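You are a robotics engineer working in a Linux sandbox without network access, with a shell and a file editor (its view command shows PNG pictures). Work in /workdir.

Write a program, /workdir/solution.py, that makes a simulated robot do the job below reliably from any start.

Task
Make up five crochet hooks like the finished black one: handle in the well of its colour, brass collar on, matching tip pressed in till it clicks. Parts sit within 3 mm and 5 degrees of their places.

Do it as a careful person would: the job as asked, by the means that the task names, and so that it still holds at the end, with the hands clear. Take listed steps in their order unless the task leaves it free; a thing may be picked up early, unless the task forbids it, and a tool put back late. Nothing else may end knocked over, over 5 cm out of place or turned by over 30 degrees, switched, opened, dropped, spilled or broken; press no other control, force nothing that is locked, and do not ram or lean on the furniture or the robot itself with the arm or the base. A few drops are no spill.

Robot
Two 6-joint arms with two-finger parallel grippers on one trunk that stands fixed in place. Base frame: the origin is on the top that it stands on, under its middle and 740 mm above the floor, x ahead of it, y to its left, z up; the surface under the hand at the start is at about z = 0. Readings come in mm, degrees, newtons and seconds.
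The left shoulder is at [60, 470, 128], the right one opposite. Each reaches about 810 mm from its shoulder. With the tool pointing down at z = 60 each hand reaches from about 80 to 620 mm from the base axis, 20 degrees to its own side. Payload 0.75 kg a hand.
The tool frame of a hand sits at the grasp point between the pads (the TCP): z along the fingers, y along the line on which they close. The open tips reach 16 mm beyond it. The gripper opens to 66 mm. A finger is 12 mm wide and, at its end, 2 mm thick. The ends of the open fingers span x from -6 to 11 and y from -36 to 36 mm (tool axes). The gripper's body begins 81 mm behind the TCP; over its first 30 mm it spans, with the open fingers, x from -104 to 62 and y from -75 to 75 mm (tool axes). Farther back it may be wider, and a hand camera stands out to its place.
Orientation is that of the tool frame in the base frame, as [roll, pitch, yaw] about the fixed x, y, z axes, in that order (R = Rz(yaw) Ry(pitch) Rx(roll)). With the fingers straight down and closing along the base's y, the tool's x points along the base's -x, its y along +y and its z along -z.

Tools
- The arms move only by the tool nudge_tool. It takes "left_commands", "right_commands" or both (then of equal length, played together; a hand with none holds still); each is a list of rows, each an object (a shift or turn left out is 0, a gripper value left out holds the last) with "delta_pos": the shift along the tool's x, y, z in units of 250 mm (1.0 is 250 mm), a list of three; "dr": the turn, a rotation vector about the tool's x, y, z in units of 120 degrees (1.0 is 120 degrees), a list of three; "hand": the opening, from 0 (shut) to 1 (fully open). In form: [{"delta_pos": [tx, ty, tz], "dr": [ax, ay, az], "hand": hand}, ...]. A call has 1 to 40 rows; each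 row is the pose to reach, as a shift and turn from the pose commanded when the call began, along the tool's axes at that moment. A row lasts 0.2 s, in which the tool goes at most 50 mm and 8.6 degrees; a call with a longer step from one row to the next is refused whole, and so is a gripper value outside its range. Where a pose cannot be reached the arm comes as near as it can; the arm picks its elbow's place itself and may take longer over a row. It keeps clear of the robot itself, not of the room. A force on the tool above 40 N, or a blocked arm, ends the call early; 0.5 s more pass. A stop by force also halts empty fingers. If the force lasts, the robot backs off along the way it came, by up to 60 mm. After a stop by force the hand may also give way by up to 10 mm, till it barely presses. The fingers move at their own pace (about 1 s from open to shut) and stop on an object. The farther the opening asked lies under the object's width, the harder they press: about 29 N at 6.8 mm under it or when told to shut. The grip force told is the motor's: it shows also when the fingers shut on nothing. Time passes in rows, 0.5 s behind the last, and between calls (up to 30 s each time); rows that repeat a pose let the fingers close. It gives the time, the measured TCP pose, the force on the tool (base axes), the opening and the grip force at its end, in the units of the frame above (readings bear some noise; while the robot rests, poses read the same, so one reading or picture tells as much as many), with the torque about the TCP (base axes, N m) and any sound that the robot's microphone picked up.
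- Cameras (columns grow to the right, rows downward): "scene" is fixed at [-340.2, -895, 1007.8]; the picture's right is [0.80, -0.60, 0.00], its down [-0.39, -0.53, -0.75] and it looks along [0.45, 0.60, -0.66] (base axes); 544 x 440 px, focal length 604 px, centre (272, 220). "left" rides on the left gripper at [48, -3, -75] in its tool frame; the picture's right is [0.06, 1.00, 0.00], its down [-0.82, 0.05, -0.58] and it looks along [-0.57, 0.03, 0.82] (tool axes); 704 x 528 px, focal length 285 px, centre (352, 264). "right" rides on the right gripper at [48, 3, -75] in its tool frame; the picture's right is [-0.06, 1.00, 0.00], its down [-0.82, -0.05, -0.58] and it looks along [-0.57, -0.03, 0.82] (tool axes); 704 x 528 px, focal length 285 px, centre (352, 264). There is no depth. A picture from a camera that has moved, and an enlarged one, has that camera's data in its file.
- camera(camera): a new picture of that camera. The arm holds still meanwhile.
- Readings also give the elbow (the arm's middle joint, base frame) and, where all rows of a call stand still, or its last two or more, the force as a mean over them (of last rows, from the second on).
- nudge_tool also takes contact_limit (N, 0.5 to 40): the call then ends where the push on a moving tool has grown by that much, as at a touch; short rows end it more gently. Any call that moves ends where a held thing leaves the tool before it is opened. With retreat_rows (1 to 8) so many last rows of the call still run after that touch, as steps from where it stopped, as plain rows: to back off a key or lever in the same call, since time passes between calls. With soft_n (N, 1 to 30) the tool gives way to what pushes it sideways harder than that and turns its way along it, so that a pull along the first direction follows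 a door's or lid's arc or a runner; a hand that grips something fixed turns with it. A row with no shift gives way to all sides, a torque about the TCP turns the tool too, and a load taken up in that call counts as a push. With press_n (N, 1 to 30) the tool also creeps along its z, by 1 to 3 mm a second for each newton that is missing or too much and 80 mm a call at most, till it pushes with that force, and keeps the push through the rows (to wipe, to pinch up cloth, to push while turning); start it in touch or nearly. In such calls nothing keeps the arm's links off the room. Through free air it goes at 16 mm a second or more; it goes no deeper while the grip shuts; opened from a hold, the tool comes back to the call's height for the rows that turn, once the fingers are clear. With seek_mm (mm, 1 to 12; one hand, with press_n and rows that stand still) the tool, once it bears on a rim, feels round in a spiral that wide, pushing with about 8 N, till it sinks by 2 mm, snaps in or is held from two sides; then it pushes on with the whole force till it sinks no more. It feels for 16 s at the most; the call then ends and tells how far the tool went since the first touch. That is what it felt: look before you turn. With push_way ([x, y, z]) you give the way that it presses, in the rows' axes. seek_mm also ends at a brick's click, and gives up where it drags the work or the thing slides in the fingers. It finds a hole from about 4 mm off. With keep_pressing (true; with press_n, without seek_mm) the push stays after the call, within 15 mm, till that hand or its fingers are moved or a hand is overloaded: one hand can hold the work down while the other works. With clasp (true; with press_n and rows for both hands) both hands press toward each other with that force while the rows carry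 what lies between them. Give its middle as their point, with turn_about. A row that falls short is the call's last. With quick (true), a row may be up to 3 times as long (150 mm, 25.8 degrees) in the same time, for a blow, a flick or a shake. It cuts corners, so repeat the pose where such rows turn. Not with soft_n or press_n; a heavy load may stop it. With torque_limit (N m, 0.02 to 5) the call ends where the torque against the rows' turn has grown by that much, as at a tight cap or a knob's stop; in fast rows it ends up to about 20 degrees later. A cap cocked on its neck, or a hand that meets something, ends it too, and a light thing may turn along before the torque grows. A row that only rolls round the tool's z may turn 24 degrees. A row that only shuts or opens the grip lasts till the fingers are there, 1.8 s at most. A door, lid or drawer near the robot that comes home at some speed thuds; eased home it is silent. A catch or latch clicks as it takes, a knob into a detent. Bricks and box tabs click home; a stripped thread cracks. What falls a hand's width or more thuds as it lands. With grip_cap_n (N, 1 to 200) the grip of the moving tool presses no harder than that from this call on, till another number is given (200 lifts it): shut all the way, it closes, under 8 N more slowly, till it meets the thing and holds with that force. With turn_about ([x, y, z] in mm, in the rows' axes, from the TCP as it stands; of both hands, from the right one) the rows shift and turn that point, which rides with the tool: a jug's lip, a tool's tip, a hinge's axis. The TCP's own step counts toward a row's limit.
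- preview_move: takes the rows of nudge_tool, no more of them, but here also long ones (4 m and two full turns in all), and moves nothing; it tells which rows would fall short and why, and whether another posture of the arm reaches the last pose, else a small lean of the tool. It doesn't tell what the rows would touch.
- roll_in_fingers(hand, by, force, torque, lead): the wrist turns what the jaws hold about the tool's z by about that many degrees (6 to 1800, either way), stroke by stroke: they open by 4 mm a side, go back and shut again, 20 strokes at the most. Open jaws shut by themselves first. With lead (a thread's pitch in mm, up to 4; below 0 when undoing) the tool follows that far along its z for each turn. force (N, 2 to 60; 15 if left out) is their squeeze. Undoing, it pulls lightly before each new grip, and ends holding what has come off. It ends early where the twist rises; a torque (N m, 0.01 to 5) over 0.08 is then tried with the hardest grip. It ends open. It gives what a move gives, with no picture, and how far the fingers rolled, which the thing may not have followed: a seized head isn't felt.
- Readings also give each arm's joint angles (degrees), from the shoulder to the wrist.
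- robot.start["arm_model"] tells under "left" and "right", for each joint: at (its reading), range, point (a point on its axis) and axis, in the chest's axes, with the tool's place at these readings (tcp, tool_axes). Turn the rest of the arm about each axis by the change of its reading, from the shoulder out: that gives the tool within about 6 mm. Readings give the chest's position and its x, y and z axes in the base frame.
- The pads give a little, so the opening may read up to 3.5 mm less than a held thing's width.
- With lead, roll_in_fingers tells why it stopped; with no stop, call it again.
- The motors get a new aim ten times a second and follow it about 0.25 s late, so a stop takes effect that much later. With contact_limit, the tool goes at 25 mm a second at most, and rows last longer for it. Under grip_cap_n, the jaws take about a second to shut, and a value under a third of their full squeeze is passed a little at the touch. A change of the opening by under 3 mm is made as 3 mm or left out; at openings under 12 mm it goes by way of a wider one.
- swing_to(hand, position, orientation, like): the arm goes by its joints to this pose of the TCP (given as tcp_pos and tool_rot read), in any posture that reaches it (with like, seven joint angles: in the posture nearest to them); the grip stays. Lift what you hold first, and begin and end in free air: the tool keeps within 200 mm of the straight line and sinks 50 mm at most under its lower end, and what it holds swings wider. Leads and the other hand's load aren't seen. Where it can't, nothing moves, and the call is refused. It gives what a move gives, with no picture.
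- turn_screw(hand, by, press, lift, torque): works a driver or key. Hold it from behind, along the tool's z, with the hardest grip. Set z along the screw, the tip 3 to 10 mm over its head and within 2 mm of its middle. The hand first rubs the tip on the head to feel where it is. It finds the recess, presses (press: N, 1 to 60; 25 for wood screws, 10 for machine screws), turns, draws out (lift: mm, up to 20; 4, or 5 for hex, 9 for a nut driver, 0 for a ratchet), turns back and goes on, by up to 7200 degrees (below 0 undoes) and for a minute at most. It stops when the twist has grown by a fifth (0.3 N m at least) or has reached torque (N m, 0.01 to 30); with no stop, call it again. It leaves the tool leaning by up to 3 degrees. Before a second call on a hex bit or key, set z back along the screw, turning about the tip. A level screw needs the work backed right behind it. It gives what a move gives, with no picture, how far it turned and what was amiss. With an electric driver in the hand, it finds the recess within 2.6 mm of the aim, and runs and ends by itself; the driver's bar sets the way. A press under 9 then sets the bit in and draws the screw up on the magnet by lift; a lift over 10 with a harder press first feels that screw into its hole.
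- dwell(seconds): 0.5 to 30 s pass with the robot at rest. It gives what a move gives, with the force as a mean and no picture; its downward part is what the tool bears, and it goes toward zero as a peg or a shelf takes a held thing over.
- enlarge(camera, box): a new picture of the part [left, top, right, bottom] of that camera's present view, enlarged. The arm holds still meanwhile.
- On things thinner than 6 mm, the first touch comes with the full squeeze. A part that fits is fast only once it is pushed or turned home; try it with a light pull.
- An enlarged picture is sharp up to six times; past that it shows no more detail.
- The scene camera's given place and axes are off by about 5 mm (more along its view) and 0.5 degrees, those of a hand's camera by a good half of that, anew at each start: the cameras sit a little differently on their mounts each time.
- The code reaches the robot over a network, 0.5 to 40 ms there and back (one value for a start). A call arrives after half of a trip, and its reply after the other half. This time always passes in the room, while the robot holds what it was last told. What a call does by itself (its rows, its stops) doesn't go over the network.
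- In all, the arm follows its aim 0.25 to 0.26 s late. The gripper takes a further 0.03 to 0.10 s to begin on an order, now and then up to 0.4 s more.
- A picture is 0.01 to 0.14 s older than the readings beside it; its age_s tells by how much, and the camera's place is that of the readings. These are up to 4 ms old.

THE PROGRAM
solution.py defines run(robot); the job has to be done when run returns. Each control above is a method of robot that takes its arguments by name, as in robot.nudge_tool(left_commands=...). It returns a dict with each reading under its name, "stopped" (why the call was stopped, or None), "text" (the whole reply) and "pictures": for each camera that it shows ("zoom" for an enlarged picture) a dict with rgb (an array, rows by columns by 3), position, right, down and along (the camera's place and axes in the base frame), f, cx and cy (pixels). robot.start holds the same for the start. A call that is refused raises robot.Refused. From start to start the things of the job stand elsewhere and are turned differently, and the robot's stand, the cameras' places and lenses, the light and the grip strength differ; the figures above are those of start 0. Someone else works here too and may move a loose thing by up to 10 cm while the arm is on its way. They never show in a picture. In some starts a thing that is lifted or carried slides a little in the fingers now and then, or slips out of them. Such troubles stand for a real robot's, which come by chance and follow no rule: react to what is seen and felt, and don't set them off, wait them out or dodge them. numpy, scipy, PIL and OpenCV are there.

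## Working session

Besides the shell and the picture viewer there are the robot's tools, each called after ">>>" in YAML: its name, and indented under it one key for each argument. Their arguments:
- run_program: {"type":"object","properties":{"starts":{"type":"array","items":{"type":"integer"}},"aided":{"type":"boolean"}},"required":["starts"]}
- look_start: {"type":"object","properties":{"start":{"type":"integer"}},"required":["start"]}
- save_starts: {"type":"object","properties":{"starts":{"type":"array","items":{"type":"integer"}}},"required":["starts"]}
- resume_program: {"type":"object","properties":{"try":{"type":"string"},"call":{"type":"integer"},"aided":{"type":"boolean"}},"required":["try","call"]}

Start 0 reads:
time: 0.0
left_tcp_pos: [352.8, 36.1, 225.5]
left_tool_rot: [179.3, -0.5, -180.0]
left_wrist_force: [-0.9, 1.5, -0.7]
left_ft_torque: [-0.03, -0.01, 0.0]
left_grip_width: 66.0
left_grasp_force: 0.0
left_joint angles: [56.0, 45.8, 0.0, 18.4, 0.0, 116.7, 55.9]
left_elbow: [203.0, 257.0, 295.0]
right_tcp_pos: [318.9, -316.9, 303.9]
right_tool_rot: [-179.8, -0.4, -179.9]
right_wrist_force: [-0.2, -0.1, -0.3]
right_ft_torque: [0.03, 0.02, 0.0]
right_grip_width: 66.0
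right_grasp_force: 0.0
right_joint angles: [30.6, -9.3, 0.0, 85.8, 0.0, 104.0, 30.5]
right_elbow: [69.1, -465.1, 433.9]
chest position: [-0.3, 0.1, 128.1]
chest axes: [[1.0, 0.0004, 0.0], [-0.0004, 1.0, 0.0], [0.0, 0.0, 1.0]]
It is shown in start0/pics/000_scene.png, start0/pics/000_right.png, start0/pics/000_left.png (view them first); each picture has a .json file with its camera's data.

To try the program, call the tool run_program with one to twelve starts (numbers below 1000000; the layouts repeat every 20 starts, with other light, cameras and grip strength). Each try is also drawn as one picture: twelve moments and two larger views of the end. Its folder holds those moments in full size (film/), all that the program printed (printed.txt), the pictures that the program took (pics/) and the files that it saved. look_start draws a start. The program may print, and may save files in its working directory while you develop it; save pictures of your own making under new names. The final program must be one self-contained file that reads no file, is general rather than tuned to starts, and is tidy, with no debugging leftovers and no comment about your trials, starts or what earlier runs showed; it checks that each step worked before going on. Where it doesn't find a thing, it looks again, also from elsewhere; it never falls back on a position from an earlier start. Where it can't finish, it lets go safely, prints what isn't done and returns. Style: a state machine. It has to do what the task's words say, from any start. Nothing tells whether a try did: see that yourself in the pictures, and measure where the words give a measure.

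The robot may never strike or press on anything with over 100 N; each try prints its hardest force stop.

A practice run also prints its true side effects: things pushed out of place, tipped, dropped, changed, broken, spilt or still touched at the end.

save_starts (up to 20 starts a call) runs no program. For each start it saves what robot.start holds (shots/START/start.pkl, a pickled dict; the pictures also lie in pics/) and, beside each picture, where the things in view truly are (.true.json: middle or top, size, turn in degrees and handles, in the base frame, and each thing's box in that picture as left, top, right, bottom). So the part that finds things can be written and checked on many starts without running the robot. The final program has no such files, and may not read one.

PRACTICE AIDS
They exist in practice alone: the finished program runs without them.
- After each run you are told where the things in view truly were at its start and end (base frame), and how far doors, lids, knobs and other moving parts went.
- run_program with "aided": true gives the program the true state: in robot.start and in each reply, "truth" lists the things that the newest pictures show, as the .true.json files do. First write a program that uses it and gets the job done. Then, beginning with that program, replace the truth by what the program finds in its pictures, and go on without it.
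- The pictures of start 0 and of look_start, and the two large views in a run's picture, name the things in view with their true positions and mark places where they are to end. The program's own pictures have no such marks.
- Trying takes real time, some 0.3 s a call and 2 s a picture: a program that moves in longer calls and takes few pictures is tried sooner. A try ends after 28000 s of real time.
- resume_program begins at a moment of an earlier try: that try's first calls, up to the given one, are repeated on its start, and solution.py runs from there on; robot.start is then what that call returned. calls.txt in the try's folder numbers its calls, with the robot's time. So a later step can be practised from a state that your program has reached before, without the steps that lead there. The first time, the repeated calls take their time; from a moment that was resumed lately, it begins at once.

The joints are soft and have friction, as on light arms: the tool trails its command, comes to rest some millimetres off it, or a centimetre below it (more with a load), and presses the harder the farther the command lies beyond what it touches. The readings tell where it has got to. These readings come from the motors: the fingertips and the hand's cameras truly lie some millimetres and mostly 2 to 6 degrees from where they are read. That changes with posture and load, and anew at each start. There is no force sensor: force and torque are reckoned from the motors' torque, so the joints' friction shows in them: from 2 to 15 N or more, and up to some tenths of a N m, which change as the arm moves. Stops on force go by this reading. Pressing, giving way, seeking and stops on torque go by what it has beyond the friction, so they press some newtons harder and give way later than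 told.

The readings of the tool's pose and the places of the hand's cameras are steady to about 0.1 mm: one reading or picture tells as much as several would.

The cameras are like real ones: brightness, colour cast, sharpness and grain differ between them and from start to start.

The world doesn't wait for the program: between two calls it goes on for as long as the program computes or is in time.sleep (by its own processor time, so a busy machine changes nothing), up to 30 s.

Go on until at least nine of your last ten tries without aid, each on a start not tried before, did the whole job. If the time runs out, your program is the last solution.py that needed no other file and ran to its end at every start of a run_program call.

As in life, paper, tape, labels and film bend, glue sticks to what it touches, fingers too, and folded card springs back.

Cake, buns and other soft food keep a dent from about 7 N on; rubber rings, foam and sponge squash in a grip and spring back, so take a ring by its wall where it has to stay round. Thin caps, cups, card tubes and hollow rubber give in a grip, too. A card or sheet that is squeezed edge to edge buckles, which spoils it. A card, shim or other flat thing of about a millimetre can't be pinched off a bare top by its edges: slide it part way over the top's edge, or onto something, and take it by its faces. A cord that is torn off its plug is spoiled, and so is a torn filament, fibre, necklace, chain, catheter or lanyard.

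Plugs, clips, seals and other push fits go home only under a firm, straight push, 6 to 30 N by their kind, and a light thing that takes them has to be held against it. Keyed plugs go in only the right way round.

```bash
cd /workdir; ls -laR . | head -50; cat start0/pics/*.json; nproc; free -g; python3 -c "import cv2, scipy, numpy; print(cv2.__version__, scipy.__version__, numpy.__version__)"; python3 --version
```

```text
.:
total 16
drwxr-xr-x  4 agent agent 4096 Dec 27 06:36 .
drwxr-xr-x 22 root  root  4096 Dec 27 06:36 ..
drwxr-xr-x  2 agent agent 4096 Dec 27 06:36 pics
drwxr-xr-x  3 agent agent 4096 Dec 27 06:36 start0

./pics:
total 8
drwxr-xr-x 2 agent agent 4096 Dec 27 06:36 .
drwxr-xr-x 4 agent agent 4096 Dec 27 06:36 ..

./start0:
total 12
drwxr-xr-x 3 agent agent 4096 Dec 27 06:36 .
drwxr-xr-x 4 agent agent 4096 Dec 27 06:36 ..
drwxr-xr-x 2 agent agent 4096 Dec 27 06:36 pics

./start0/pics:
total 1260
drwxr-xr-x 2 agent agent   4096 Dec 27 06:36 .
drwxr-xr-x 3 agent agent   4096 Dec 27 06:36 ..
-rw-r--r-- 1 agent agent    193 Jan  1  1970 000_left.json
-rw-r--r-- 1 agent agent 431982 Jan  1  1970 000_left.png
-rw-r--r-- 1 agent agent    198 Jan  1  1970 000_right.json
-rw-r--r-- 1 agent agent 488750 Jan  1  1970 000_right.png
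-rw-r--r-- 1 agent agent    197 Jan  1  1970 000_scene.json
-rw-r--r-- 1 agent agent 341974 Jan  1  1970 000_scene.png
{"position": [306.2, 32.4, 302.0], "right": [-0.0601, 0.9981, 0.014], "down": [0.8225, 0.0416, 0.5673], "along": [0.5656, 0.0456, -0.8234], "f": 285.3, "cx": 352.0, "cy": 264.0, "age_s": 0.021}{"position": [272.3, -313.6, 379.8], "right": [0.0574, 0.9983, -0.0032], "down": [0.8219, -0.0454, 0.5678], "along": [0.5667, -0.0353, -0.8231], "f": 285.3, "cx": 352.0, "cy": 264.0, "age_s": 0.046}{"position": [-340.2, -895.0, 1007.8], "right": [0.8034, -0.5954, 0.0], "down": [-0.3948, -0.5327, -0.7486], "along": [0.4457, 0.6014, -0.663], "f": 604.4, "cx": 272.0, "cy": 220.0, "age_s": 0.083}2
               total        used        free      shared  buff/cache   available
Mem:               3           0           3           0           0           3
Swap:              0           0           0
4.12.0 1.16.1 2.3.5
Python 3.13.15
```

View /workdir/start0/pics/000_scene.png

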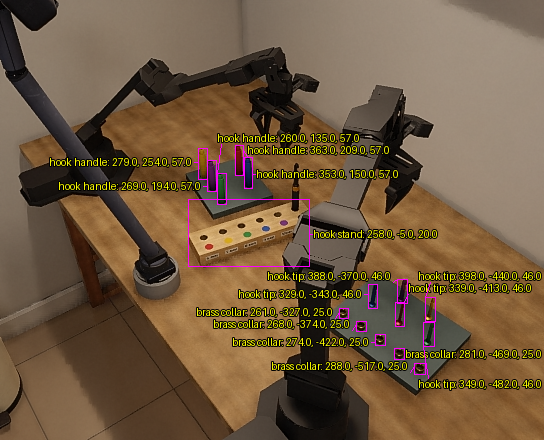

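View /workdir/start0/pics/000_right.png

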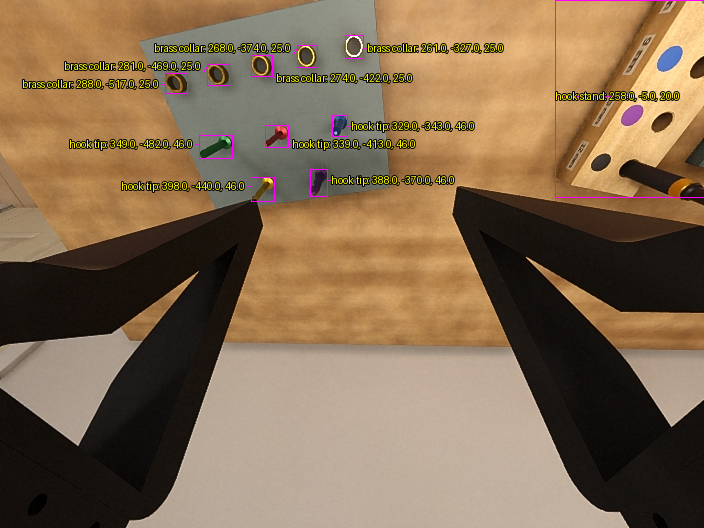

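View /workdir/start0/pics/000_left.png

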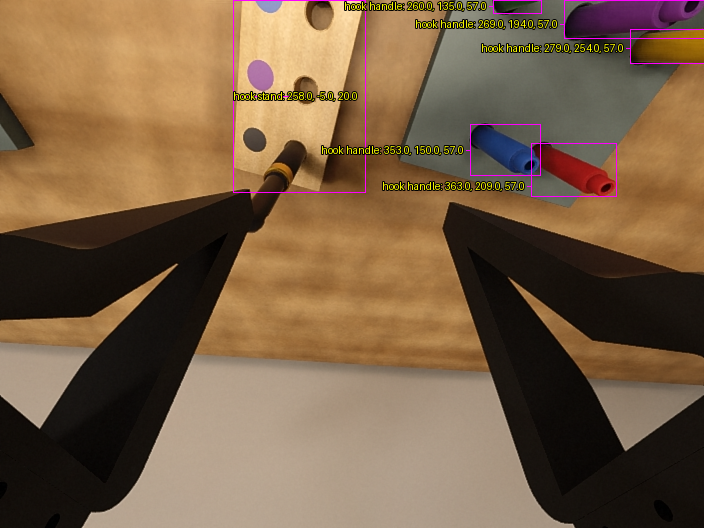

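>>> save_starts:
  starts: [0,1,2,3,4,5,6,7,8,9,10,11,12,13,14,15,16,17,18,19]

```text
shots/0: start.pkl, pics/000_scene.true.json, pics/000_right.true.json, pics/000_left.true.json
shots/1: start.pkl, pics/000_scene.true.json, pics/000_right.true.json, pics/000_left.true.json
shots/2: start.pkl, pics/000_scene.true.json, pics/000_right.true.json, pics/000_left.true.json
shots/3: start.pkl, pics/000_scene.true.json, pics/000_right.true.json, pics/000_left.true.json
shots/4: start.pkl, pics/000_scene.true.json, pics/000_right.true.json, pics/000_left.true.json
shots/5: start.pkl, pics/000_scene.true.json, pics/000_right.true.json, pics/000_left.true.json
shots/6: start.pkl, pics/000_scene.true.json, pics/000_right.true.json, pics/000_left.true.json
shots/7: start.pkl, pics/000_scene.true.json, pics/000_right.true.json, pics/000_left.true.json
shots/8: start.pkl, pics/000_scene.true.json, pics/000_right.true.json, pics/000_left.true.json
shots/9: start.pkl, pics/000_scene.true.json, pics/000_right.true.json, pics/000_left.true.json
shots/10: start.pkl, pics/000_scene.true.json, pics/000_right.true.json, pics/000_left.true.json
shots/11: start.pkl, pics/000_scene.true.json, pics/000_right.true.json, pics/000_left.true.json
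shots/12: start.pkl, pics/000_scene.true.json, pics/000_right.true.json, pics/000_left.true.json
shots/13: start.pkl, pics/000_scene.true.json, pics/000_right.true.json, pics/000_left.true.json
shots/14: start.pkl, pics/000_scene.true.json, pics/000_right.true.json, pics/000_left.true.json
shots/15: start.pkl, pics/000_scene.true.json, pics/000_right.true.json, pics/000_left.true.json
shots/16: start.pkl, pics/000_scene.true.json, pics/000_right.true.json, pics/000_left.true.json
shots/17: start.pkl, pics/000_scene.true.json, pics/000_right.true.json, pics/000_left.true.json
shots/18: start.pkl, pics/000_scene.true.json, pics/000_right.true.json, pics/000_left.true.json
shots/19: start.pkl, pics/000_scene.true.json, pics/000_right.true.json, pics/000_left.true.json
```

>>> look_start:
  start: 1

```text
time: 0.0
left_tcp_pos: [397.0, 470.9, 302.9]
left_tool_rot: [179.9, -0.5, 179.9]
left_wrist_force: [0.6, -0.6, 0.0]
left_ft_torque: [-0.02, 0.01, 0.0]
left_grip_width: 66.0
left_grasp_force: 0.1
left_joint angles: [-0.1, -2.2, 0.0, 78.3, -0.1, 104.5, -0.2]
left_elbow: [108.0, 469.9, 430.1]
right_tcp_pos: [287.9, -303.7, 307.2]
right_tool_rot: [-179.6, -0.4, -179.9]
right_wrist_force: [0.4, -0.9, 0.3]
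right_ft_torque: [0.04, -0.04, -0.03]
right_grip_width: 66.0
right_grasp_force: 0.0
right_joint angles: [36.1, -12.5, 0.0, 88.4, 0.0, 104.7, 36.0]
right_elbow: [53.9, -474.1, 434.0]
chest position: [0.1, -0.0, 128.0]
chest axes: [[1.0, 0.0, 0.0], [0.0, 1.0, 0.0], [0.0, 0.0, 1.0]]
pictures: runs/002_start1/pics/000_scene.png, runs/002_start1/pics/000_right.png, runs/002_start1/pics/000_left.png
```

```bash
cd /workdir; ls -R shots/0 runs; cat shots/0/pics/000_scene.true.json; echo; python3 -c "
import pickle
s=pickle.load(open('shots/0/start.pkl','rb'))
for k,v in s.items():
    if k=='pictures':
        for c,p in v.items(): print(c,{a:(b if a!='rgb' else b.shape) for a,b in p.items()})
    else: print(k,':',v)
"
```

```text
runs:
002_start1

runs/002_start1:
pics

runs/002_start1/pics:
000_left.json
000_left.png
000_right.json
000_right.png
000_scene.json
000_scene.png

shots/0:
pics
start.pkl

shots/0/pics:
000_left.json
000_left.png
000_left.true.json
000_right.json
000_right.png
000_right.true.json
000_scene.json
000_scene.png
000_scene.true.json
{"time_s": 0.0, "things": [{"name": "hook stand", "centre": [258.0, -5.0, 20.0], "size": [300.0, 80.0, 39.0], "yaw": -11.0, "tilt": 0, "foot_top_z": [0.0, 39.0], "box": [188, 199, 309, 266]}, {"name": "hook handle", "centre": [363.0, 209.0, 57.0], "size": [18.0, 18.0, 102.0], "yaw": -99.0, "tilt": 0, "foot_top_z": [6.0, 108.0], "box": [235, 145, 243, 175]}, {"name": "brass collar", "centre": [261.0, -327.0, 25.0], "size": [18.0, 18.0, 12.0], "yaw": -82.0, "tilt": 0, "foot_top_z": [19.0, 31.0], "box": [339, 308, 348, 318]}, {"name": "hook handle", "centre": [279.0, 254.0, 57.0], "size": [18.0, 18.0, 102.0], "yaw": -99.0, "tilt": 0, "foot_top_z": [6.0, 108.0], "box": [198, 148, 207, 179]}, {"name": "brass collar", "centre":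 [268.0, -374.0, 25.0], "size": [18.0, 18.0, 12.0], "yaw": -82.0, "tilt": 0, "foot_top_z": [19.0, 31.0], "box": [356, 321, 366, 331]}, {"name": "hook handle", "centre": [260.0, 135.0, 57.0], "size": [18.0, 18.0, 102.0], "yaw": -99.0, "tilt": 0, "foot_top_z": [6.0, 108.0], "box": [217, 173, 226, 204]}, {"name": "brass collar", "centre": [274.0, -422.0, 25.0], "size": [18.0, 18.0, 12.0], "yaw": -82.0, "tilt": 0, "foot_top_z": [19.0, 31.0], "box": [375, 334, 385, 345]}, {"name": "hook handle", "centre": [353.0, 150.0, 57.0], "size": [18.0, 18.0, 102.0], "yaw": -99.0, "tilt": 0, "foot_top_z": [6.0, 108.0], "box": [244, 157, 252, 188]}, {"name": "brass collar", "centre": [281.0, -469.0, 25.0], "size": [18.0, 18.0, 12.0], "yaw": -82.0, "tilt": 0, "foot_top_z": [19.0, 31.0], "box": [394, 348, 404, 359]}, {"name": "hook handle", "centre": [269.0, 194.0, 57.0], "size": [18.0, 18.0, 102.0], "yaw": -99.0, "tilt": 0, "foot_top_z": [6.0, 108.0], "box": [207, 160, 216, 191]}, {"name": "brass collar", "centre": [288.0, -517.0, 25.0], "size": [18.0, 18.0, 12.0], "yaw": -82.0, "tilt": 0, "foot_top_z": [19.0, 31.0], "box": [414, 363, 425, 374]}, {"name": "hook tip", "centre": [339.0, -413.0, 46.0], "size": [15.0, 15.0, 76.0], "yaw": -82.0, "tilt": 0, "foot_top_z": [8.0, 84.0], "box": [395, 302, 404, 326]}, {"name": "hook tip", "centre": [398.0, -440.0, 46.0], "size": [15.0, 15.0, 76.0], "yaw": -82.0, "tilt": 0, "foot_top_z": [8.0, 84.0], "box": [425, 297, 435, 321]}, {"name": "hook tip", "centre": [349.0, -482.0, 46.0], "size": [15.0, 15.0, 76.0], "yaw": -82.0, "tilt": 0, "foot_top_z": [8.0, 84.0], "box": [423, 322, 434, 346]}, {"name": "hook tip", "centre": [329.0, -343.0, 46.0], "size": [15.0, 15.0, 76.0], "yaw": -82.0, "tilt": 0, "foot_top_z": [8.0, 84.0], "box": [368, 284, 377, 308]},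 {"name": "hook tip", "centre": [388.0, -370.0, 46.0], "size": [15.0, 15.0, 76.0], "yaw": -82.0, "tilt": 0, "foot_top_z": [8.0, 84.0], "box": [397, 279, 407, 303]}]}
stopped : None
text : time: 0.0
left_tcp_pos: [352.8, 36.1, 225.5]
left_tool_rot: [179.3, -0.5, -180.0]
left_wrist_force: [-0.9, 1.5, -0.7]
left_ft_torque: [-0.03, -0.01, 0.0]
left_grip_width: 66.0
left_grasp_force: 0.0
left_joint angles: [56.0, 45.8, 0.0, 18.4, 0.0, 116.7, 55.9]
left_elbow: [203.0, 257.0, 295.0]
right_tcp_pos: [318.9, -316.9, 303.9]
right_tool_rot: [-179.8, -0.4, -179.9]
right_wrist_force: [-0.2, -0.1, -0.3]
right_ft_torque: [0.03, 0.02, 0.0]
right_grip_width: 66.0
right_grasp_force: 0.0
right_joint angles: [30.6, -9.3, 0.0, 85.8, 0.0, 104.0, 30.5]
right_elbow: [69.1, -465.1, 433.9]
chest position: [-0.3, 0.1, 128.1]
chest axes: [[1.0, 0.0004, 0.0], [-0.0004, 1.0, 0.0], [0.0, 0.0, 1.0]]
time : 0.0
left_tcp_pos : [352.8, 36.1, 225.5]
left_tool_rot : [179.3, -0.5, -180.0]
left_wrist_force : [-0.9, 1.5, -0.7]
left_ft_torque : [-0.03, -0.01, 0.0]
left_grip_width : 66.0
left_grasp_force : 0.0
left_joint angles : [56.0, 45.8, 0.0, 18.4, 0.0, 116.7, 55.9]
left_elbow : [203.0, 257.0, 295.0]
right_tcp_pos : [318.9, -316.9, 303.9]
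right_tool_rot : [-179.8, -0.4, -179.9]
right_wrist_force : [-0.2, -0.1, -0.3]
right_ft_torque : [0.03, 0.02, 0.0]
right_grip_width : 66.0
right_grasp_force : 0.0
right_joint angles : [30.6, -9.3, 0.0, 85.8, 0.0, 104.0, 30.5]
right_elbow : [69.1, -465.1, 433.9]
chest position : [-0.3, 0.1, 128.1]
chest axes : [[1.0, 0.0004, 0.0], [-0.0004, 1.0, 0.0], [0.0, 0.0, 1.0]]
scene {'position': array([-340.2, -895. , 1007.8]), 'right': array([ 0.8034, -0.5954,  0.    ]), 'down': array([-0.3948, -0.5327, -0.7486]), 'along': array([ 0.4457,  0.6014, -0.663 ]), 'f': 604.4, 'cx': 272.0, 'cy': 220.0, 'age_s': 0.083, 'rgb': (440, 544, 3)}
right {'position': array([ 272.3, -313.6,  379.8]), 'right': array([ 0.0574,  0.9983, -0.0032]), 'down': array([ 0.8219, -0.0454,  0.5678]), 'along': array([ 0.5667, -0.0353, -0.8231]), 'f': 285.3, 'cx': 352.0, 'cy': 264.0, 'age_s': 0.046, 'rgb': (528, 704, 3)}
left {'position': array([306.2,  32.4, 302. ]), 'right': array([-0.0601,  0.9981,  0.014 ]), 'down': array([0.8225, 0.0416, 0.5673]), 'along': array([ 0.5656,  0.0456, -0.8234]), 'f': 285.3, 'cx': 352.0, 'cy': 264.0, 'age_s': 0.021, 'rgb': (528, 704, 3)}
arm_model : {'left': {'at': [55.99, 45.79, 0.0, 18.39, 0.04, 116.7, 55.94], 'range': [[-175.0, 175.0], [-104.0, 70.0], [0.0, 0.0], [2.0, 178.0], [-175.0, 175.0], [-105.0, 126.0], [-175.0, 175.0]], 'point': [[60.0, 470.0, -48.0], [60.0, 470.0, 0.0], [60.0, 470.0, 0.0], [203.5, 257.3, 166.5], [304.2, 108.1, 253.6], [354.6, 33.5, 297.2], [353.6, 34.8, 192.5]], 'axis': [[0.0, 0.0, -1.0], [0.8289, 0.5594, 0.0], [0.0, 0.0, 0.0], [0.8289, 0.5594, 0.0], [-0.5036, 0.7461, -0.4356], [0.829, 0.5592, -0.0006], [0.009, -0.0124, 0.9999]], 'slides': [False, False, False, False, False, False, False], 'tcp': [352.9, 36.0, 97.5], 'tool_axes': [[-1.0, 0.0002, 0.0082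], [0.0003, 0.9999, 0.0124], [-0.0082, 0.0124, -0.9999]]}, 'right': {'at': [30.59, -9.28, 0.0, 85.8, 0.04, 103.97, 30.47], 'range': [[-175.0, 175.0], [-104.0, 70.0], [0.0, 0.0], [2.0, 178.0], [-175.0, 175.0], [-105.0, 126.0], [-175.0, 175.0]], 'point': [[60.0, -470.0, -48.0], [60.0, -470.0, 0.0], [60.0, -470.0, 0.0], [69.0, -464.7, 305.7], [236.4, -365.7, 352.3], [320.1, -316.3, 375.7], [319.3, -316.6, 270.9]], 'axis': [[0.0, 0.0, 1.0], [-0.5089, 0.8609, 0.0], [0.0, 0.0, 0.0], [-0.5089, 0.8609, 0.0], [0.8371, 0.4948, 0.2331], [-0.509, 0.8608, 0.0007], [-0.0076, -0.0037, -1.0]], 'slides': [False, False, False, False, False, False, False], 'tcp': [318.7, -317.0, 175.9], 'tool_axes': [[-1.0, -0.0014, 0.0068], [-0.0015, 1.0, -0.0037], [-0.0068, -0.0037, -1.0]]}}
```

View /workdir/runs/002_start1/pics/000_scene.png

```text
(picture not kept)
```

```bash
cd /workdir; python3 -c "
import json,pickle
for s in range(20):
    t=json.load(open(f'shots/{s}/pics/000_scene.true.json'))['things']
    st=pickle.load(open(f'shots/{s}/start.pkl','rb'))
    print('start',s,st['left_tcp_pos'],st['right_tcp_pos'],st['chest position'], st['pictures']['scene']['position'], st['pictures']['scene']['f'], st['pictures']['left']['f'],st['pictures']['right']['f'])
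    for n in ['hook stand','hook handle','brass collar','hook tip']:
        l=[x for x in t if x['name']==n]
        print('   ',n,[tuple(int(v) for v in x['centre'][:2]) for x in l], set(x['yaw'] for x in l), set(tuple(x['size']) for x in l), set(tuple(x['foot_top_z']) for x in l))
    print('   ', set(x['name'] for x in t))
"
python3 -c "
import cv2,numpy as np
ims=[cv2.imread(f'/workdir/shots/{s}/pics/000_scene.png') for s in range(20)]
for k in range(2):
    rows=[np.hstack(ims[k*9+i*3:k*9+i*3+3]) for i in range(3)]
    cv2.imwrite(f'/tmp/m{k}.png',np.vstack(rows))
"
```

```text
start 0 [352.8, 36.1, 225.5] [318.9, -316.9, 303.9] [-0.3, 0.1, 128.1] [-340.2 -895.  1007.8] 604.4 285.3 285.3
    hook stand [(258, -5)] {-11.0} {(300.0, 80.0, 39.0)} {(0.0, 39.0)}
    hook handle [(363, 209), (279, 254), (260, 135), (353, 150), (269, 194)] {-99.0} {(18.0, 18.0, 102.0)} {(6.0, 108.0)}
    brass collar [(261, -327), (268, -374), (274, -422), (281, -469), (288, -517)] {-82.0} {(18.0, 18.0, 12.0)} {(19.0, 31.0)}
    hook tip [(339, -413), (398, -440), (349, -482), (329, -343), (388, -370)] {-82.0} {(15.0, 15.0, 76.0)} {(8.0, 84.0)}
    {'brass collar', 'hook handle', 'hook stand', 'hook tip'}
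start 1 [397.0, 470.9, 302.9] [287.9, -303.7, 307.2] [0.1, -0.0, 128.0] [ -173.  -1043.8   938. ] 588.2 285.3 285.3
    hook stand [(309, -131)] {23.0} {(300.0, 80.0, 39.0)} {(0.0, 39.0)}
    hook handle [(329, 197), (244, 239), (228, 120), (321, 137), (236, 179)] {-98.0} {(18.0, 18.0, 102.0)} {(6.0, 108.0)}
    brass collar [(213, -324), (217, -371), (221, -419), (225, -467), (228, -515)] {-85.0} {(18.0, 18.0, 12.0)} {(19.0, 31.0)}
    hook tip [(285, -414), (343, -445), (291, -484), (280, -344), (337, -375)] {-85.0} {(15.0, 15.0, 76.0)} {(8.0, 84.0)}
    {'brass collar', 'hook handle', 'hook stand', 'hook tip'}
start 2 [395.6, 469.6, 204.6] [323.6, -493.5, 344.8] [-0.0, -0.1, 128.1] [ 560.8 -696.1  809. ] 428.5 285.3 285.3
    hook stand [(255, -142)] {149.0} {(300.0, 80.0, 39.0)} {(0.0, 39.0)}
    hook handle [(375, 227), (282, 247), (295, 128), (381, 168), (289, 188)] {-84.0} {(18.0, 18.0, 102.0)} {(6.0, 108.0)}
    brass collar [(269, -318), (261, -366), (253, -413), (246, -460), (238, -508)] {-99.0} {(18.0, 18.0, 12.0)} {(19.0, 31.0)}
    hook tip [(317, -423), (366, -467), (306, -492), (329, -354), (377, -398)] {-99.0} {(15.0, 15.0, 76.0)} {(8.0, 84.0)}
    {'brass collar', 'hook handle', 'hook stand', 'hook tip'}
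start 3 [395.2, 470.2, 204.9] [296.0, -411.4, 330.1] [-0.1, 0.1, 128.0] [ 169.9 -967.3  485.5] 501.0 285.3 285.3
    hook stand [(245, -170)] {-161.0} {(300.0, 80.0, 39.0)} {(0.0, 39.0)}
    hook handle [(384, 216), (291, 235), (304, 116), (390, 156), (297, 176)] {-84.0} {(18.0, 18.0, 102.0)} {(6.0, 108.0)}
    brass collar [(263, -335), (261, -383), (260, -431), (258, -479), (256, -527)] {-92.0} {(18.0, 18.0, 12.0)} {(19.0, 31.0)}
    hook tip [(325, -433), (378, -470), (322, -503), (327, -363), (381, -400)] {-92.0} {(15.0, 15.0, 76.0)} {(8.0, 84.0)}
    {'brass collar', 'hook handle', 'hook stand', 'hook tip'}
start 4 [396.6, 469.8, 281.8] [258.7, -393.3, 287.1] [0.0, -0.0, 128.0] [  -60.6 -1049.3  1027.7] 604.4 285.3 285.3
    hook stand [(287, -200)] {-10.0} {(300.0, 80.0, 39.0)} {(0.0, 39.0)}
    hook handle [(367, 151), (291, 208), (253, 94), (272, 151)] {-108.0} {(18.0, 18.0, 102.0)} {(6.0, 108.0)}
    brass collar [(271, -365), (266, -413), (262, -460), (257, -508), (253, -556)] {-95.0} {(18.0, 18.0, 12.0)} {(19.0, 31.0)}
    hook tip [(326, -467), (378, -507), (320, -536), (333, -397), (384, -437)] {-95.0} {(15.0, 15.0, 76.0)} {(8.0, 84.0)}
    {'hook handle', 'hook tip', 'hook tip board', 'brass collar', 'hook stand'}
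start 5 [396.3, 470.0, 273.1] [273.7, -392.9, 278.8] [-0.0, -0.0, 127.9] [ 567.6 -993.4  529.9] 525.2 285.3 285.3
    hook stand [(321, -259)] {151.0} {(300.0, 80.0, 39.0)} {(0.0, 39.0)}
    hook handle [(376, 102), (302, 161), (261, 48), (356, 45), (281, 104)] {-110.0} {(18.0, 18.0, 102.0)} {(6.0, 108.0)}
    brass collar [(268, -423), (260, -470), (252, -517), (244, -565), (236, -612)] {-100.0} {(18.0, 18.0, 12.0)} {(19.0, 31.0)}
    hook tip [(316, -528), (364, -572), (304, -597), (328, -459), (376, -503)] {-100.0} {(15.0, 15.0, 76.0)} {(8.0, 84.0)}
    {'brass collar', 'hook handle', 'hook stand', 'hook tip'}
start 6 [395.9, 470.6, 204.5] [271.6, -318.5, 352.3] [-0.0, -0.0, 128.0] [ -66.3 -776.   866.3] 442.9 285.3 285.3
    hook stand [(261, -242)] {-167.0} {(300.0, 80.0, 39.0)} {(0.0, 39.0)}
    hook handle [(373, 103), (279, 114), (303, -3), (385, 45), (291, 55)] {-78.0} {(18.0, 18.0, 102.0)} {(6.0, 108.0)}
    brass collar [(285, -427), (275, -474), (264, -521), (254, -567), (244, -614)] {-102.0} {(18.0, 18.0, 12.0)} {(19.0, 31.0)}
    hook tip [(328, -534), (374, -580), (313, -603), (343, -466), (389, -511)] {-102.0} {(15.0, 15.0, 76.0)} {(8.0, 84.0)}
    {'brass collar', 'hook handle', 'hook stand', 'hook tip'}
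start 7 [396.2, 469.7, 291.7] [332.9, -440.5, 295.9] [0.2, -0.1, 128.1] [ 270.  -935.   537.2] 477.5 285.3 285.3
    hook stand [(309, -94)] {163.0} {(300.0, 80.0, 39.0)} {(0.0, 39.0)}
    hook handle [(358, 180), (264, 193), (287, 75), (369, 121), (275, 134)] {-79.0} {(18.0, 18.0, 102.0)} {(6.0, 108.0)}
    brass collar [(264, -322), (269, -369), (274, -417), (279, -465), (285, -512)] {-84.0} {(18.0, 18.0, 12.0)} {(19.0, 31.0)}
    hook tip [(339, -410), (397, -439), (346, -480), (331, -340), (390, -369)] {-84.0} {(15.0, 15.0, 76.0)} {(8.0, 84.0)}
    {'brass collar', 'hook handle', 'hook stand', 'hook tip'}
start 8 [395.0, 470.6, 204.0] [291.6, -384.2, 315.5] [0.1, -0.0, 127.9] [ 522.2 -832.   658.7] 457.6 285.3 285.3
    hook stand [(330, -154)] {165.0} {(300.0, 80.0, 39.0)} {(0.0, 39.0)}
    hook handle [(367, 193), (286, 241), (261, 124), (355, 134), (273, 182)] {-102.0} {(18.0, 18.0, 102.0)} {(6.0, 108.0)}
    brass collar [(270, -313), (268, -361), (265, -409), (263, -456), (260, -504)] {-93.0} {(18.0, 18.0, 12.0)} {(19.0, 31.0)}
    hook tip [(330, -412), (383, -450), (326, -482), (334, -342), (387, -380)] {-93.0} {(15.0, 15.0, 76.0)} {(8.0, 84.0)}
    {'brass collar', 'hook handle', 'hook stand', 'hook tip'}
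start 9 [395.1, 470.1, 205.0] [316.9, -438.7, 335.9] [-0.1, -0.0, 128.2] [  288.2 -1352.4   517.7] 604.4 285.3 285.3
    hook stand [(275, -146)] {-138.0} {(300.0, 80.0, 39.0)} {(0.0, 39.0)}
    hook handle [(369, 163), (284, 207), (266, 88), (359, 104), (275, 148)] {-99.0} {(18.0, 18.0, 102.0)} {(6.0, 108.0)}
    brass collar [(261, -369), (261, -417), (261, -465), (261, -513), (261, -561)] {-90.0} {(18.0, 18.0, 12.0)} {(19.0, 31.0)}
    hook tip [(326, -465), (381, -500), (326, -535), (326, -395), (381, -430)] {-90.0} {(15.0, 15.0, 76.0)} {(8.0, 84.0)}
    {'brass collar', 'hook handle', 'hook stand', 'hook tip'}
start 10 [397.0, 471.1, 291.7] [311.7, -369.1, 294.8] [0.0, 0.1, 128.0] [  251.9 -1279.9   885.5] 604.4 285.3 285.3
    hook stand [(305, -193)] {167.0} {(300.0, 80.0, 39.0)} {(0.0, 39.0)}
    hook handle [(315, 89), (225, 121), (223, 1), (313, 29), (224, 61)] {-91.0} {(18.0, 18.0, 102.0)} {(6.0, 108.0)}
    brass collar [(211, -443), (216, -491), (221, -538), (226, -586), (231, -634)] {-84.0} {(18.0, 18.0, 12.0)} {(19.0, 31.0)}
    hook tip [(286, -531), (344, -560), (293, -601), (278, -462), (337, -491)] {-84.0} {(15.0, 15.0, 76.0)} {(8.0, 84.0)}
    {'brass collar', 'hook handle', 'hook stand', 'hook tip'}
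start 11 [395.1, 470.0, 204.5] [302.4, -381.1, 315.8] [-0.1, 0.1, 128.0] [ 624.  -889.2  541.8] 535.1 285.3 285.3
    hook stand [(360, -91)] {148.0} {(300.0, 80.0, 39.0)} {(0.0, 39.0)}
    hook handle [(381, 194), (294, 231), (285, 111), (377, 134), (289, 171)] {-94.0} {(18.0, 18.0, 102.0)} {(6.0, 108.0)}
    brass collar [(265, -338), (260, -386), (255, -434), (251, -482), (246, -529)] {-96.0} {(18.0, 18.0, 12.0)} {(19.0, 31.0)}
    hook tip [(320, -441), (371, -481), (313, -510), (327, -371), (378, -412)] {-96.0} {(15.0, 15.0, 76.0)} {(8.0, 84.0)}
    {'brass collar', 'hook handle', 'hook stand', 'hook tip'}
start 12 [290.4, 6.9, 225.9] [372.7, -435.8, 305.0] [-0.1, 0.1, 128.1] [ -17.2 -962.   325.7] 604.4 285.3 285.3
    hook stand [(317, -115)] {-95.0} {(300.0, 80.0, 39.0)} {(0.0, 39.0)}
    hook handle [(360, 190), (273, 229), (261, 109), (354, 130), (267, 169)] {-96.0} {(18.0, 18.0, 102.0)} {(6.0, 108.0)}
    brass collar [(275, -318), (275, -366), (274, -414), (274, -462), (274, -510)] {-90.0} {(18.0, 18.0, 12.0)} {(19.0, 31.0)}
    hook tip [(339, -415), (394, -450), (339, -485), (340, -345), (395, -380)] {-90.0} {(15.0, 15.0, 76.0)} {(8.0, 84.0)}
    {'brass collar', 'hook handle', 'hook stand', 'hook tip'}
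start 13 [395.9, 469.8, 204.9] [275.3, -350.1, 341.9] [-0.1, -0.2, 128.1] [  271.3 -1265.4   693.6] 604.4 285.3 285.3
    hook stand [(270, -129)] {-128.0} {(300.0, 80.0, 39.0)} {(0.0, 39.0)}
    hook handle [(394, 206), (304, 238), (302, 118), (393, 146), (303, 178)] {-91.0} {(18.0, 18.0, 102.0)} {(6.0, 108.0)}
    brass collar [(263, -335), (267, -383), (270, -431), (274, -479), (278, -527)] {-86.0} {(18.0, 18.0, 12.0)} {(19.0, 31.0)}
    hook tip [(335, -426), (393, -457), (341, -496), (330, -356), (387, -387)] {-86.0} {(15.0, 15.0, 76.0)} {(8.0, 84.0)}
    {'brass collar', 'hook handle', 'hook stand', 'hook tip'}
start 14 [395.7, 469.6, 204.9] [299.9, -292.3, 334.0] [-0.1, 0.1, 128.1] [ 121.9 -825.9  696.8] 450.8 285.3 285.3
    hook stand [(327, -84)] {26.0} {(300.0, 80.0, 39.0)} {(0.0, 39.0)}
    hook handle [(386, 202), (295, 228), (299, 108), (388, 142), (297, 168)] {-88.0} {(18.0, 18.0, 102.0)} {(6.0, 108.0)}
    brass collar [(268, -306), (265, -354), (263, -402), (260, -450), (257, -498)] {-94.0} {(18.0, 18.0, 12.0)} {(19.0, 31.0)}
    hook tip [(327, -406), (380, -444), (323, -476), (332, -336), (384, -374)] {-94.0} {(15.0, 15.0, 76.0)} {(8.0, 84.0)}
    {'brass collar', 'hook handle', 'hook stand', 'hook tip'}
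start 15 [396.6, 471.1, 278.6] [344.4, -292.1, 282.3] [-0.1, 0.0, 128.1] [ 626.4 -862.9  501.9] 533.3 285.3 285.3
    hook stand [(293, -60)] {2.0} {(300.0, 80.0, 39.0)} {(0.0, 39.0)}
    hook handle [(385, 202), (298, 239), (288, 119), (380, 142), (293, 179)] {-95.0} {(18.0, 18.0, 102.0)} {(6.0, 108.0)}
    brass collar [(268, -314), (268, -362), (267, -410), (267, -458), (267, -506)] {-90.0} {(18.0, 18.0, 12.0)} {(19.0, 31.0)}
    hook tip [(332, -410), (387, -446), (332, -480), (333, -340), (388, -376)] {-90.0} {(15.0, 15.0, 76.0)} {(8.0, 84.0)}
    {'brass collar', 'hook handle', 'hook stand', 'hook tip'}
start 16 [290.7, -1.1, 228.1] [335.4, -422.3, 340.2] [-0.1, -0.0, 128.0] [ 112.9 -984.8  363.9] 568.7 285.3 285.3
    hook stand [(329, -80)] {-169.0} {(300.0, 80.0, 39.0)} {(0.0, 39.0)}
    hook handle [(377, 200), (283, 213), (305, 95), (388, 141), (294, 154)] {-80.0} {(18.0, 18.0, 102.0)} {(6.0, 108.0)}
    brass collar [(261, -311), (260, -359), (259, -407), (259, -455), (258, -503)] {-91.0} {(18.0, 18.0, 12.0)} {(19.0, 31.0)}
    hook tip [(324, -408), (379, -444), (323, -478), (325, -338), (380, -374)] {-91.0} {(15.0, 15.0, 76.0)} {(8.0, 84.0)}
    {'brass collar', 'hook handle', 'hook stand', 'hook tip'}
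start 17 [289.6, 15.0, 225.4] [313.5, -317.9, 325.0] [-0.0, -0.1, 128.1] [ 502.7 -862.2  641.3] 480.4 285.3 285.3
    hook stand [(347, -143)] {177.0} {(300.0, 80.0, 39.0)} {(0.0, 39.0)}
    hook handle [(394, 216), (303, 243), (307, 123), (396, 156), (305, 183)] {-88.0} {(18.0, 18.0, 102.0)} {(6.0, 108.0)}
    brass collar [(285, -301), (277, -349), (270, -396), (262, -443), (255, -491)] {-99.0} {(18.0, 18.0, 12.0)} {(19.0, 31.0)}
    hook tip [(334, -406), (383, -449), (323, -475), (345, -337), (394, -380)] {-99.0} {(15.0, 15.0, 76.0)} {(8.0, 84.0)}
    {'brass collar', 'hook handle', 'hook stand', 'hook tip'}
start 18 [395.7, 470.6, 204.3] [310.6, -423.4, 347.0] [0.1, 0.2, 127.8] [ -77.6 -975.5  342.6] 577.4 285.3 285.3
    hook stand [(289, -182)] {-2.0} {(300.0, 80.0, 39.0)} {(0.0, 39.0)}
    hook handle [(322, 188), (229, 210), (239, 91), (327, 128), (234, 150)] {-85.0} {(18.0, 18.0, 102.0)} {(6.0, 108.0)}
    brass collar [(228, -366), (227, -414), (226, -462), (225, -510), (224, -558)] {-91.0} {(18.0, 18.0, 12.0)} {(19.0, 31.0)}
    hook tip [(291, -463), (345, -499), (289, -533), (292, -393), (347, -429)] {-91.0} {(15.0, 15.0, 76.0)} {(8.0, 84.0)}
    {'brass collar', 'hook handle', 'hook stand', 'hook tip'}
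start 19 [396.5, 470.4, 269.3] [290.3, -354.1, 273.6] [-0.0, 0.1, 127.9] [ 558.2 -916.9  710.2] 448.0 285.3 285.3
    hook stand [(325, -200)] {-116.0} {(300.0, 80.0, 39.0)} {(0.0, 39.0)}
    hook handle [(366, 144), (274, 165), (285, 46), (372, 84), (279, 106)] {-84.0} {(18.0, 18.0, 102.0)} {(6.0, 108.0)}
    brass collar [(257, -435), (253, -483), (250, -531), (246, -579), (242, -627)] {-94.0} {(18.0, 18.0, 12.0)} {(19.0, 31.0)}
    hook tip [(314, -536), (367, -575), (309, -606), (320, -466), (372, -505)] {-94.0} {(15.0, 15.0, 76.0)} {(8.0, 84.0)}
    {'brass collar', 'hook handle', 'hook stand', 'hook tip'}
```

View /tmp/m0.png

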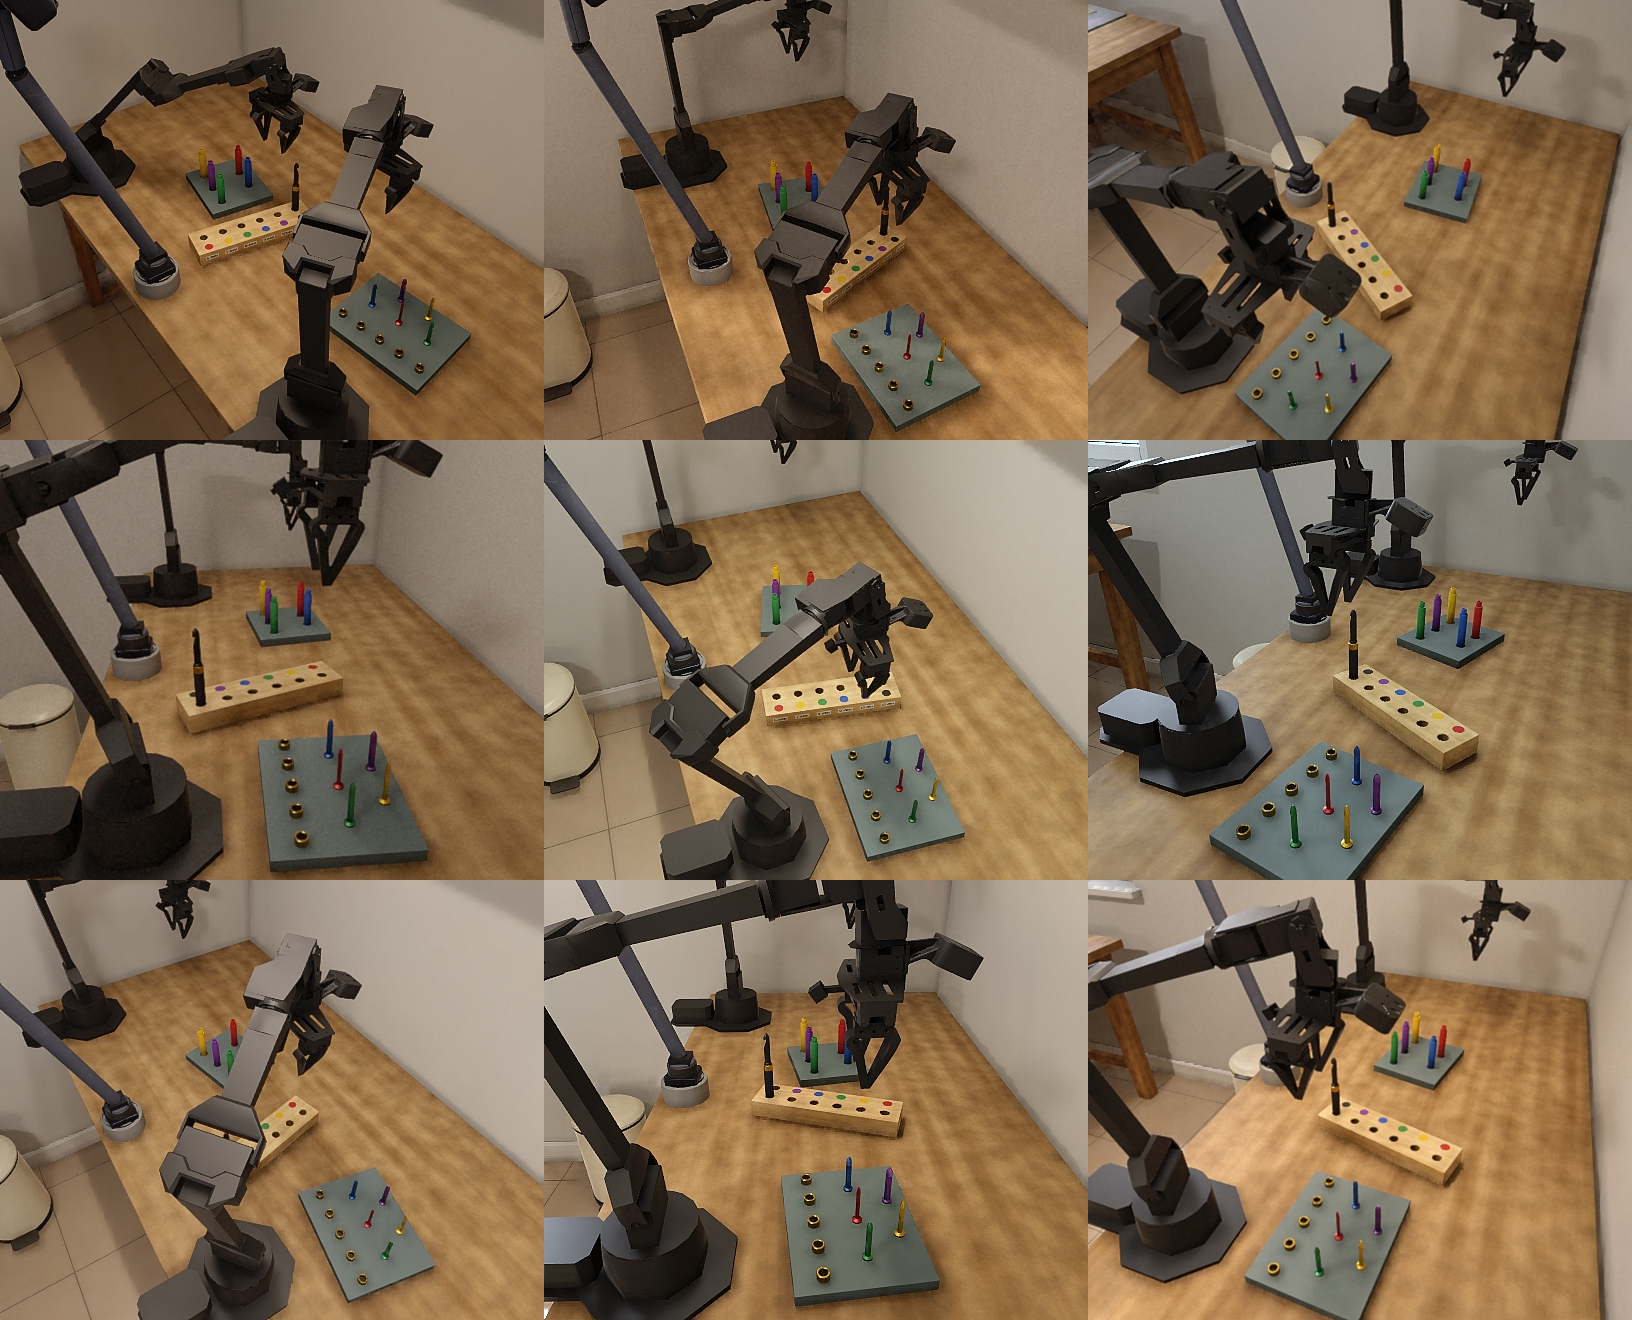

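```bash
mkdir -p /workdir/dev; cd /workdir; grep -h -o '{"name": "hook [a-z ]*board[^}]*}' shots/*/pics/*.true.json | head; grep -h -o '"name": "[^"]*"' shots/*/pics/*.true.json | sort | uniq -c
cat > dev/base.py <<'EOF'
import numpy as np, pickle, time
from scipy.spatial.transform import Rotation as Rot
def rpy(a): return Rot.from_euler('xyz', a, degrees=True).as_matrix()
def down(yaw=0, tilt=0):
    return Rot.from_euler('z', yaw, degrees=True).as_matrix() @ rpy([180,0,180]) @ Rot.from_euler('y', tilt, degrees=True).as_matrix()
LOG=[]
class Arm:
    def __init__(s, robot, side):
        s.r=robot; s.side=side; s.last=robot.start
        s.p=s.pos().copy(); s.R=s.rot().copy()
    def pos(s): return np.array(s.last[s.side+'_tcp_pos'],float)
    def rot(s): return rpy(s.last[s.side+'_tool_rot'])
    def go(s,p,R=None,hand=None,step=35,hold=1,**kw):
        R=s.R if R is None else R
        p=np.array(p,float)
        d=s.R.T@(p-s.p); rv=Rot.from_matrix(s.R.T@R).as_rotvec(degrees=True)
        n=int(max(1,np.ceil(np.linalg.norm(d)/step),np.ceil(np.linalg.norm(rv)/7)))
        rows=[]
        for i in list(range(1,n+1))+[n]*hold:
            row={'delta_pos':list(d*i/n/250),'dr':list(rv*i/n/120)}
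            if hand is not None: row['hand']=hand
            rows.append(row)
        t=time.time()
        s.last=s.r.nudge_tool(**{s.side+'_commands':rows},**kw)
        s.p=p; s.R=R
        print(s.side,'cmd',p.round(1),'got',s.pos(),'err',(s.pos()-p).round(1),'rot err',Rot.from_matrix(s.rot()@R.T).as_rotvec(degrees=True).round(1),'F',s.last[s.side+'_wrist_force'],'w',s.last[s.side+'_grip_width'],s.last['stopped'],list(s.last.get('pictures',{})),round(time.time()-t,1))
        return s.last
def keep(name,rep):
    d={k:v for k,v in rep.items() if k!='pictures'}
    d['pictures']={c:{k:p[k] for k in p} for c,p in rep['pictures'].items()}
    pickle.dump(d,open(name+'.pkl','wb'))
EOF
cat > dev/e1.py <<'EOF'
def run(robot):
    L=Arm(robot,'left'); R=Arm(robot,'right')
    print(robot.start['truth'])
    r=L.go([300,190,230],down(0))
    print(r['text']); print(type(r), type(r['pictures']), r.keys())
    keep('l1',robot.camera(camera='left'))
    L.go([330,190,160],down(0))
    keep('l2',robot.camera(camera='left'))
    keep('l2z',robot.enlarge(camera='left',box=[200,0,500,225]))
    L.go([200,190,180],down(0,-25))
    keep('l3',robot.camera(camera='left'))
    keep('l3z',robot.enlarge(camera='left',box=[200,100,500,325]))
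    L.go([350,400,260],down(0))
    R.go([290,-420,160],down(0))
    keep('r1',robot.camera(camera='right'))
    R.go([250,-420,110],down(0))
    keep('r2',robot.camera(camera='right'))
    keep('r2z',robot.enlarge(camera='right',box=[200,0,500,225]))
    R.go([250,-420,260],down(0))
    R.go([230,-30,260],down(0))
    keep('r3',robot.camera(camera='right'))
    R.go([230,-30,150],down(0))
    keep('r4',robot.camera(camera='right'))
    keep('r4z',robot.enlarge(camera='right',box=[200,0,500,225]))
    R.go([230,-130,150],down(45))
    keep('r5',robot.camera(camera='right'))
    keep('s',robot.camera(camera='scene'))
    keep('sz',robot.enlarge(camera='scene',box=[170,130,330,270]))
EOF
cat dev/base.py dev/e1.py > solution.py
```

```text
{"name": "hook tip board", "centre": [316.0, -466.0, 10.0], "size": [240.0, 190.0, 19.0], "yaw": -95.0, "tilt": 0, "foot_top_z": [0.0, 19.0]}
{"name": "hook tip board", "centre": [316.0, -466.0, 10.0], "size": [240.0, 190.0, 19.0], "yaw": -95.0, "tilt": 0, "foot_top_z": [0.0, 19.0], "box": [180, 75, 416, 240]}
{"name": "hook tip board", "centre": [316.0, -466.0, 10.0], "size": [240.0, 190.0, 19.0], "yaw": -95.0, "tilt": 0, "foot_top_z": [0.0, 19.0], "box": [287, 294, 421, 422]}
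    300 "name": "brass collar"
    297 "name": "hook handle"
     60 "name": "hook stand"
      3 "name": "hook tip board"
    300 "name": "hook tip"
```

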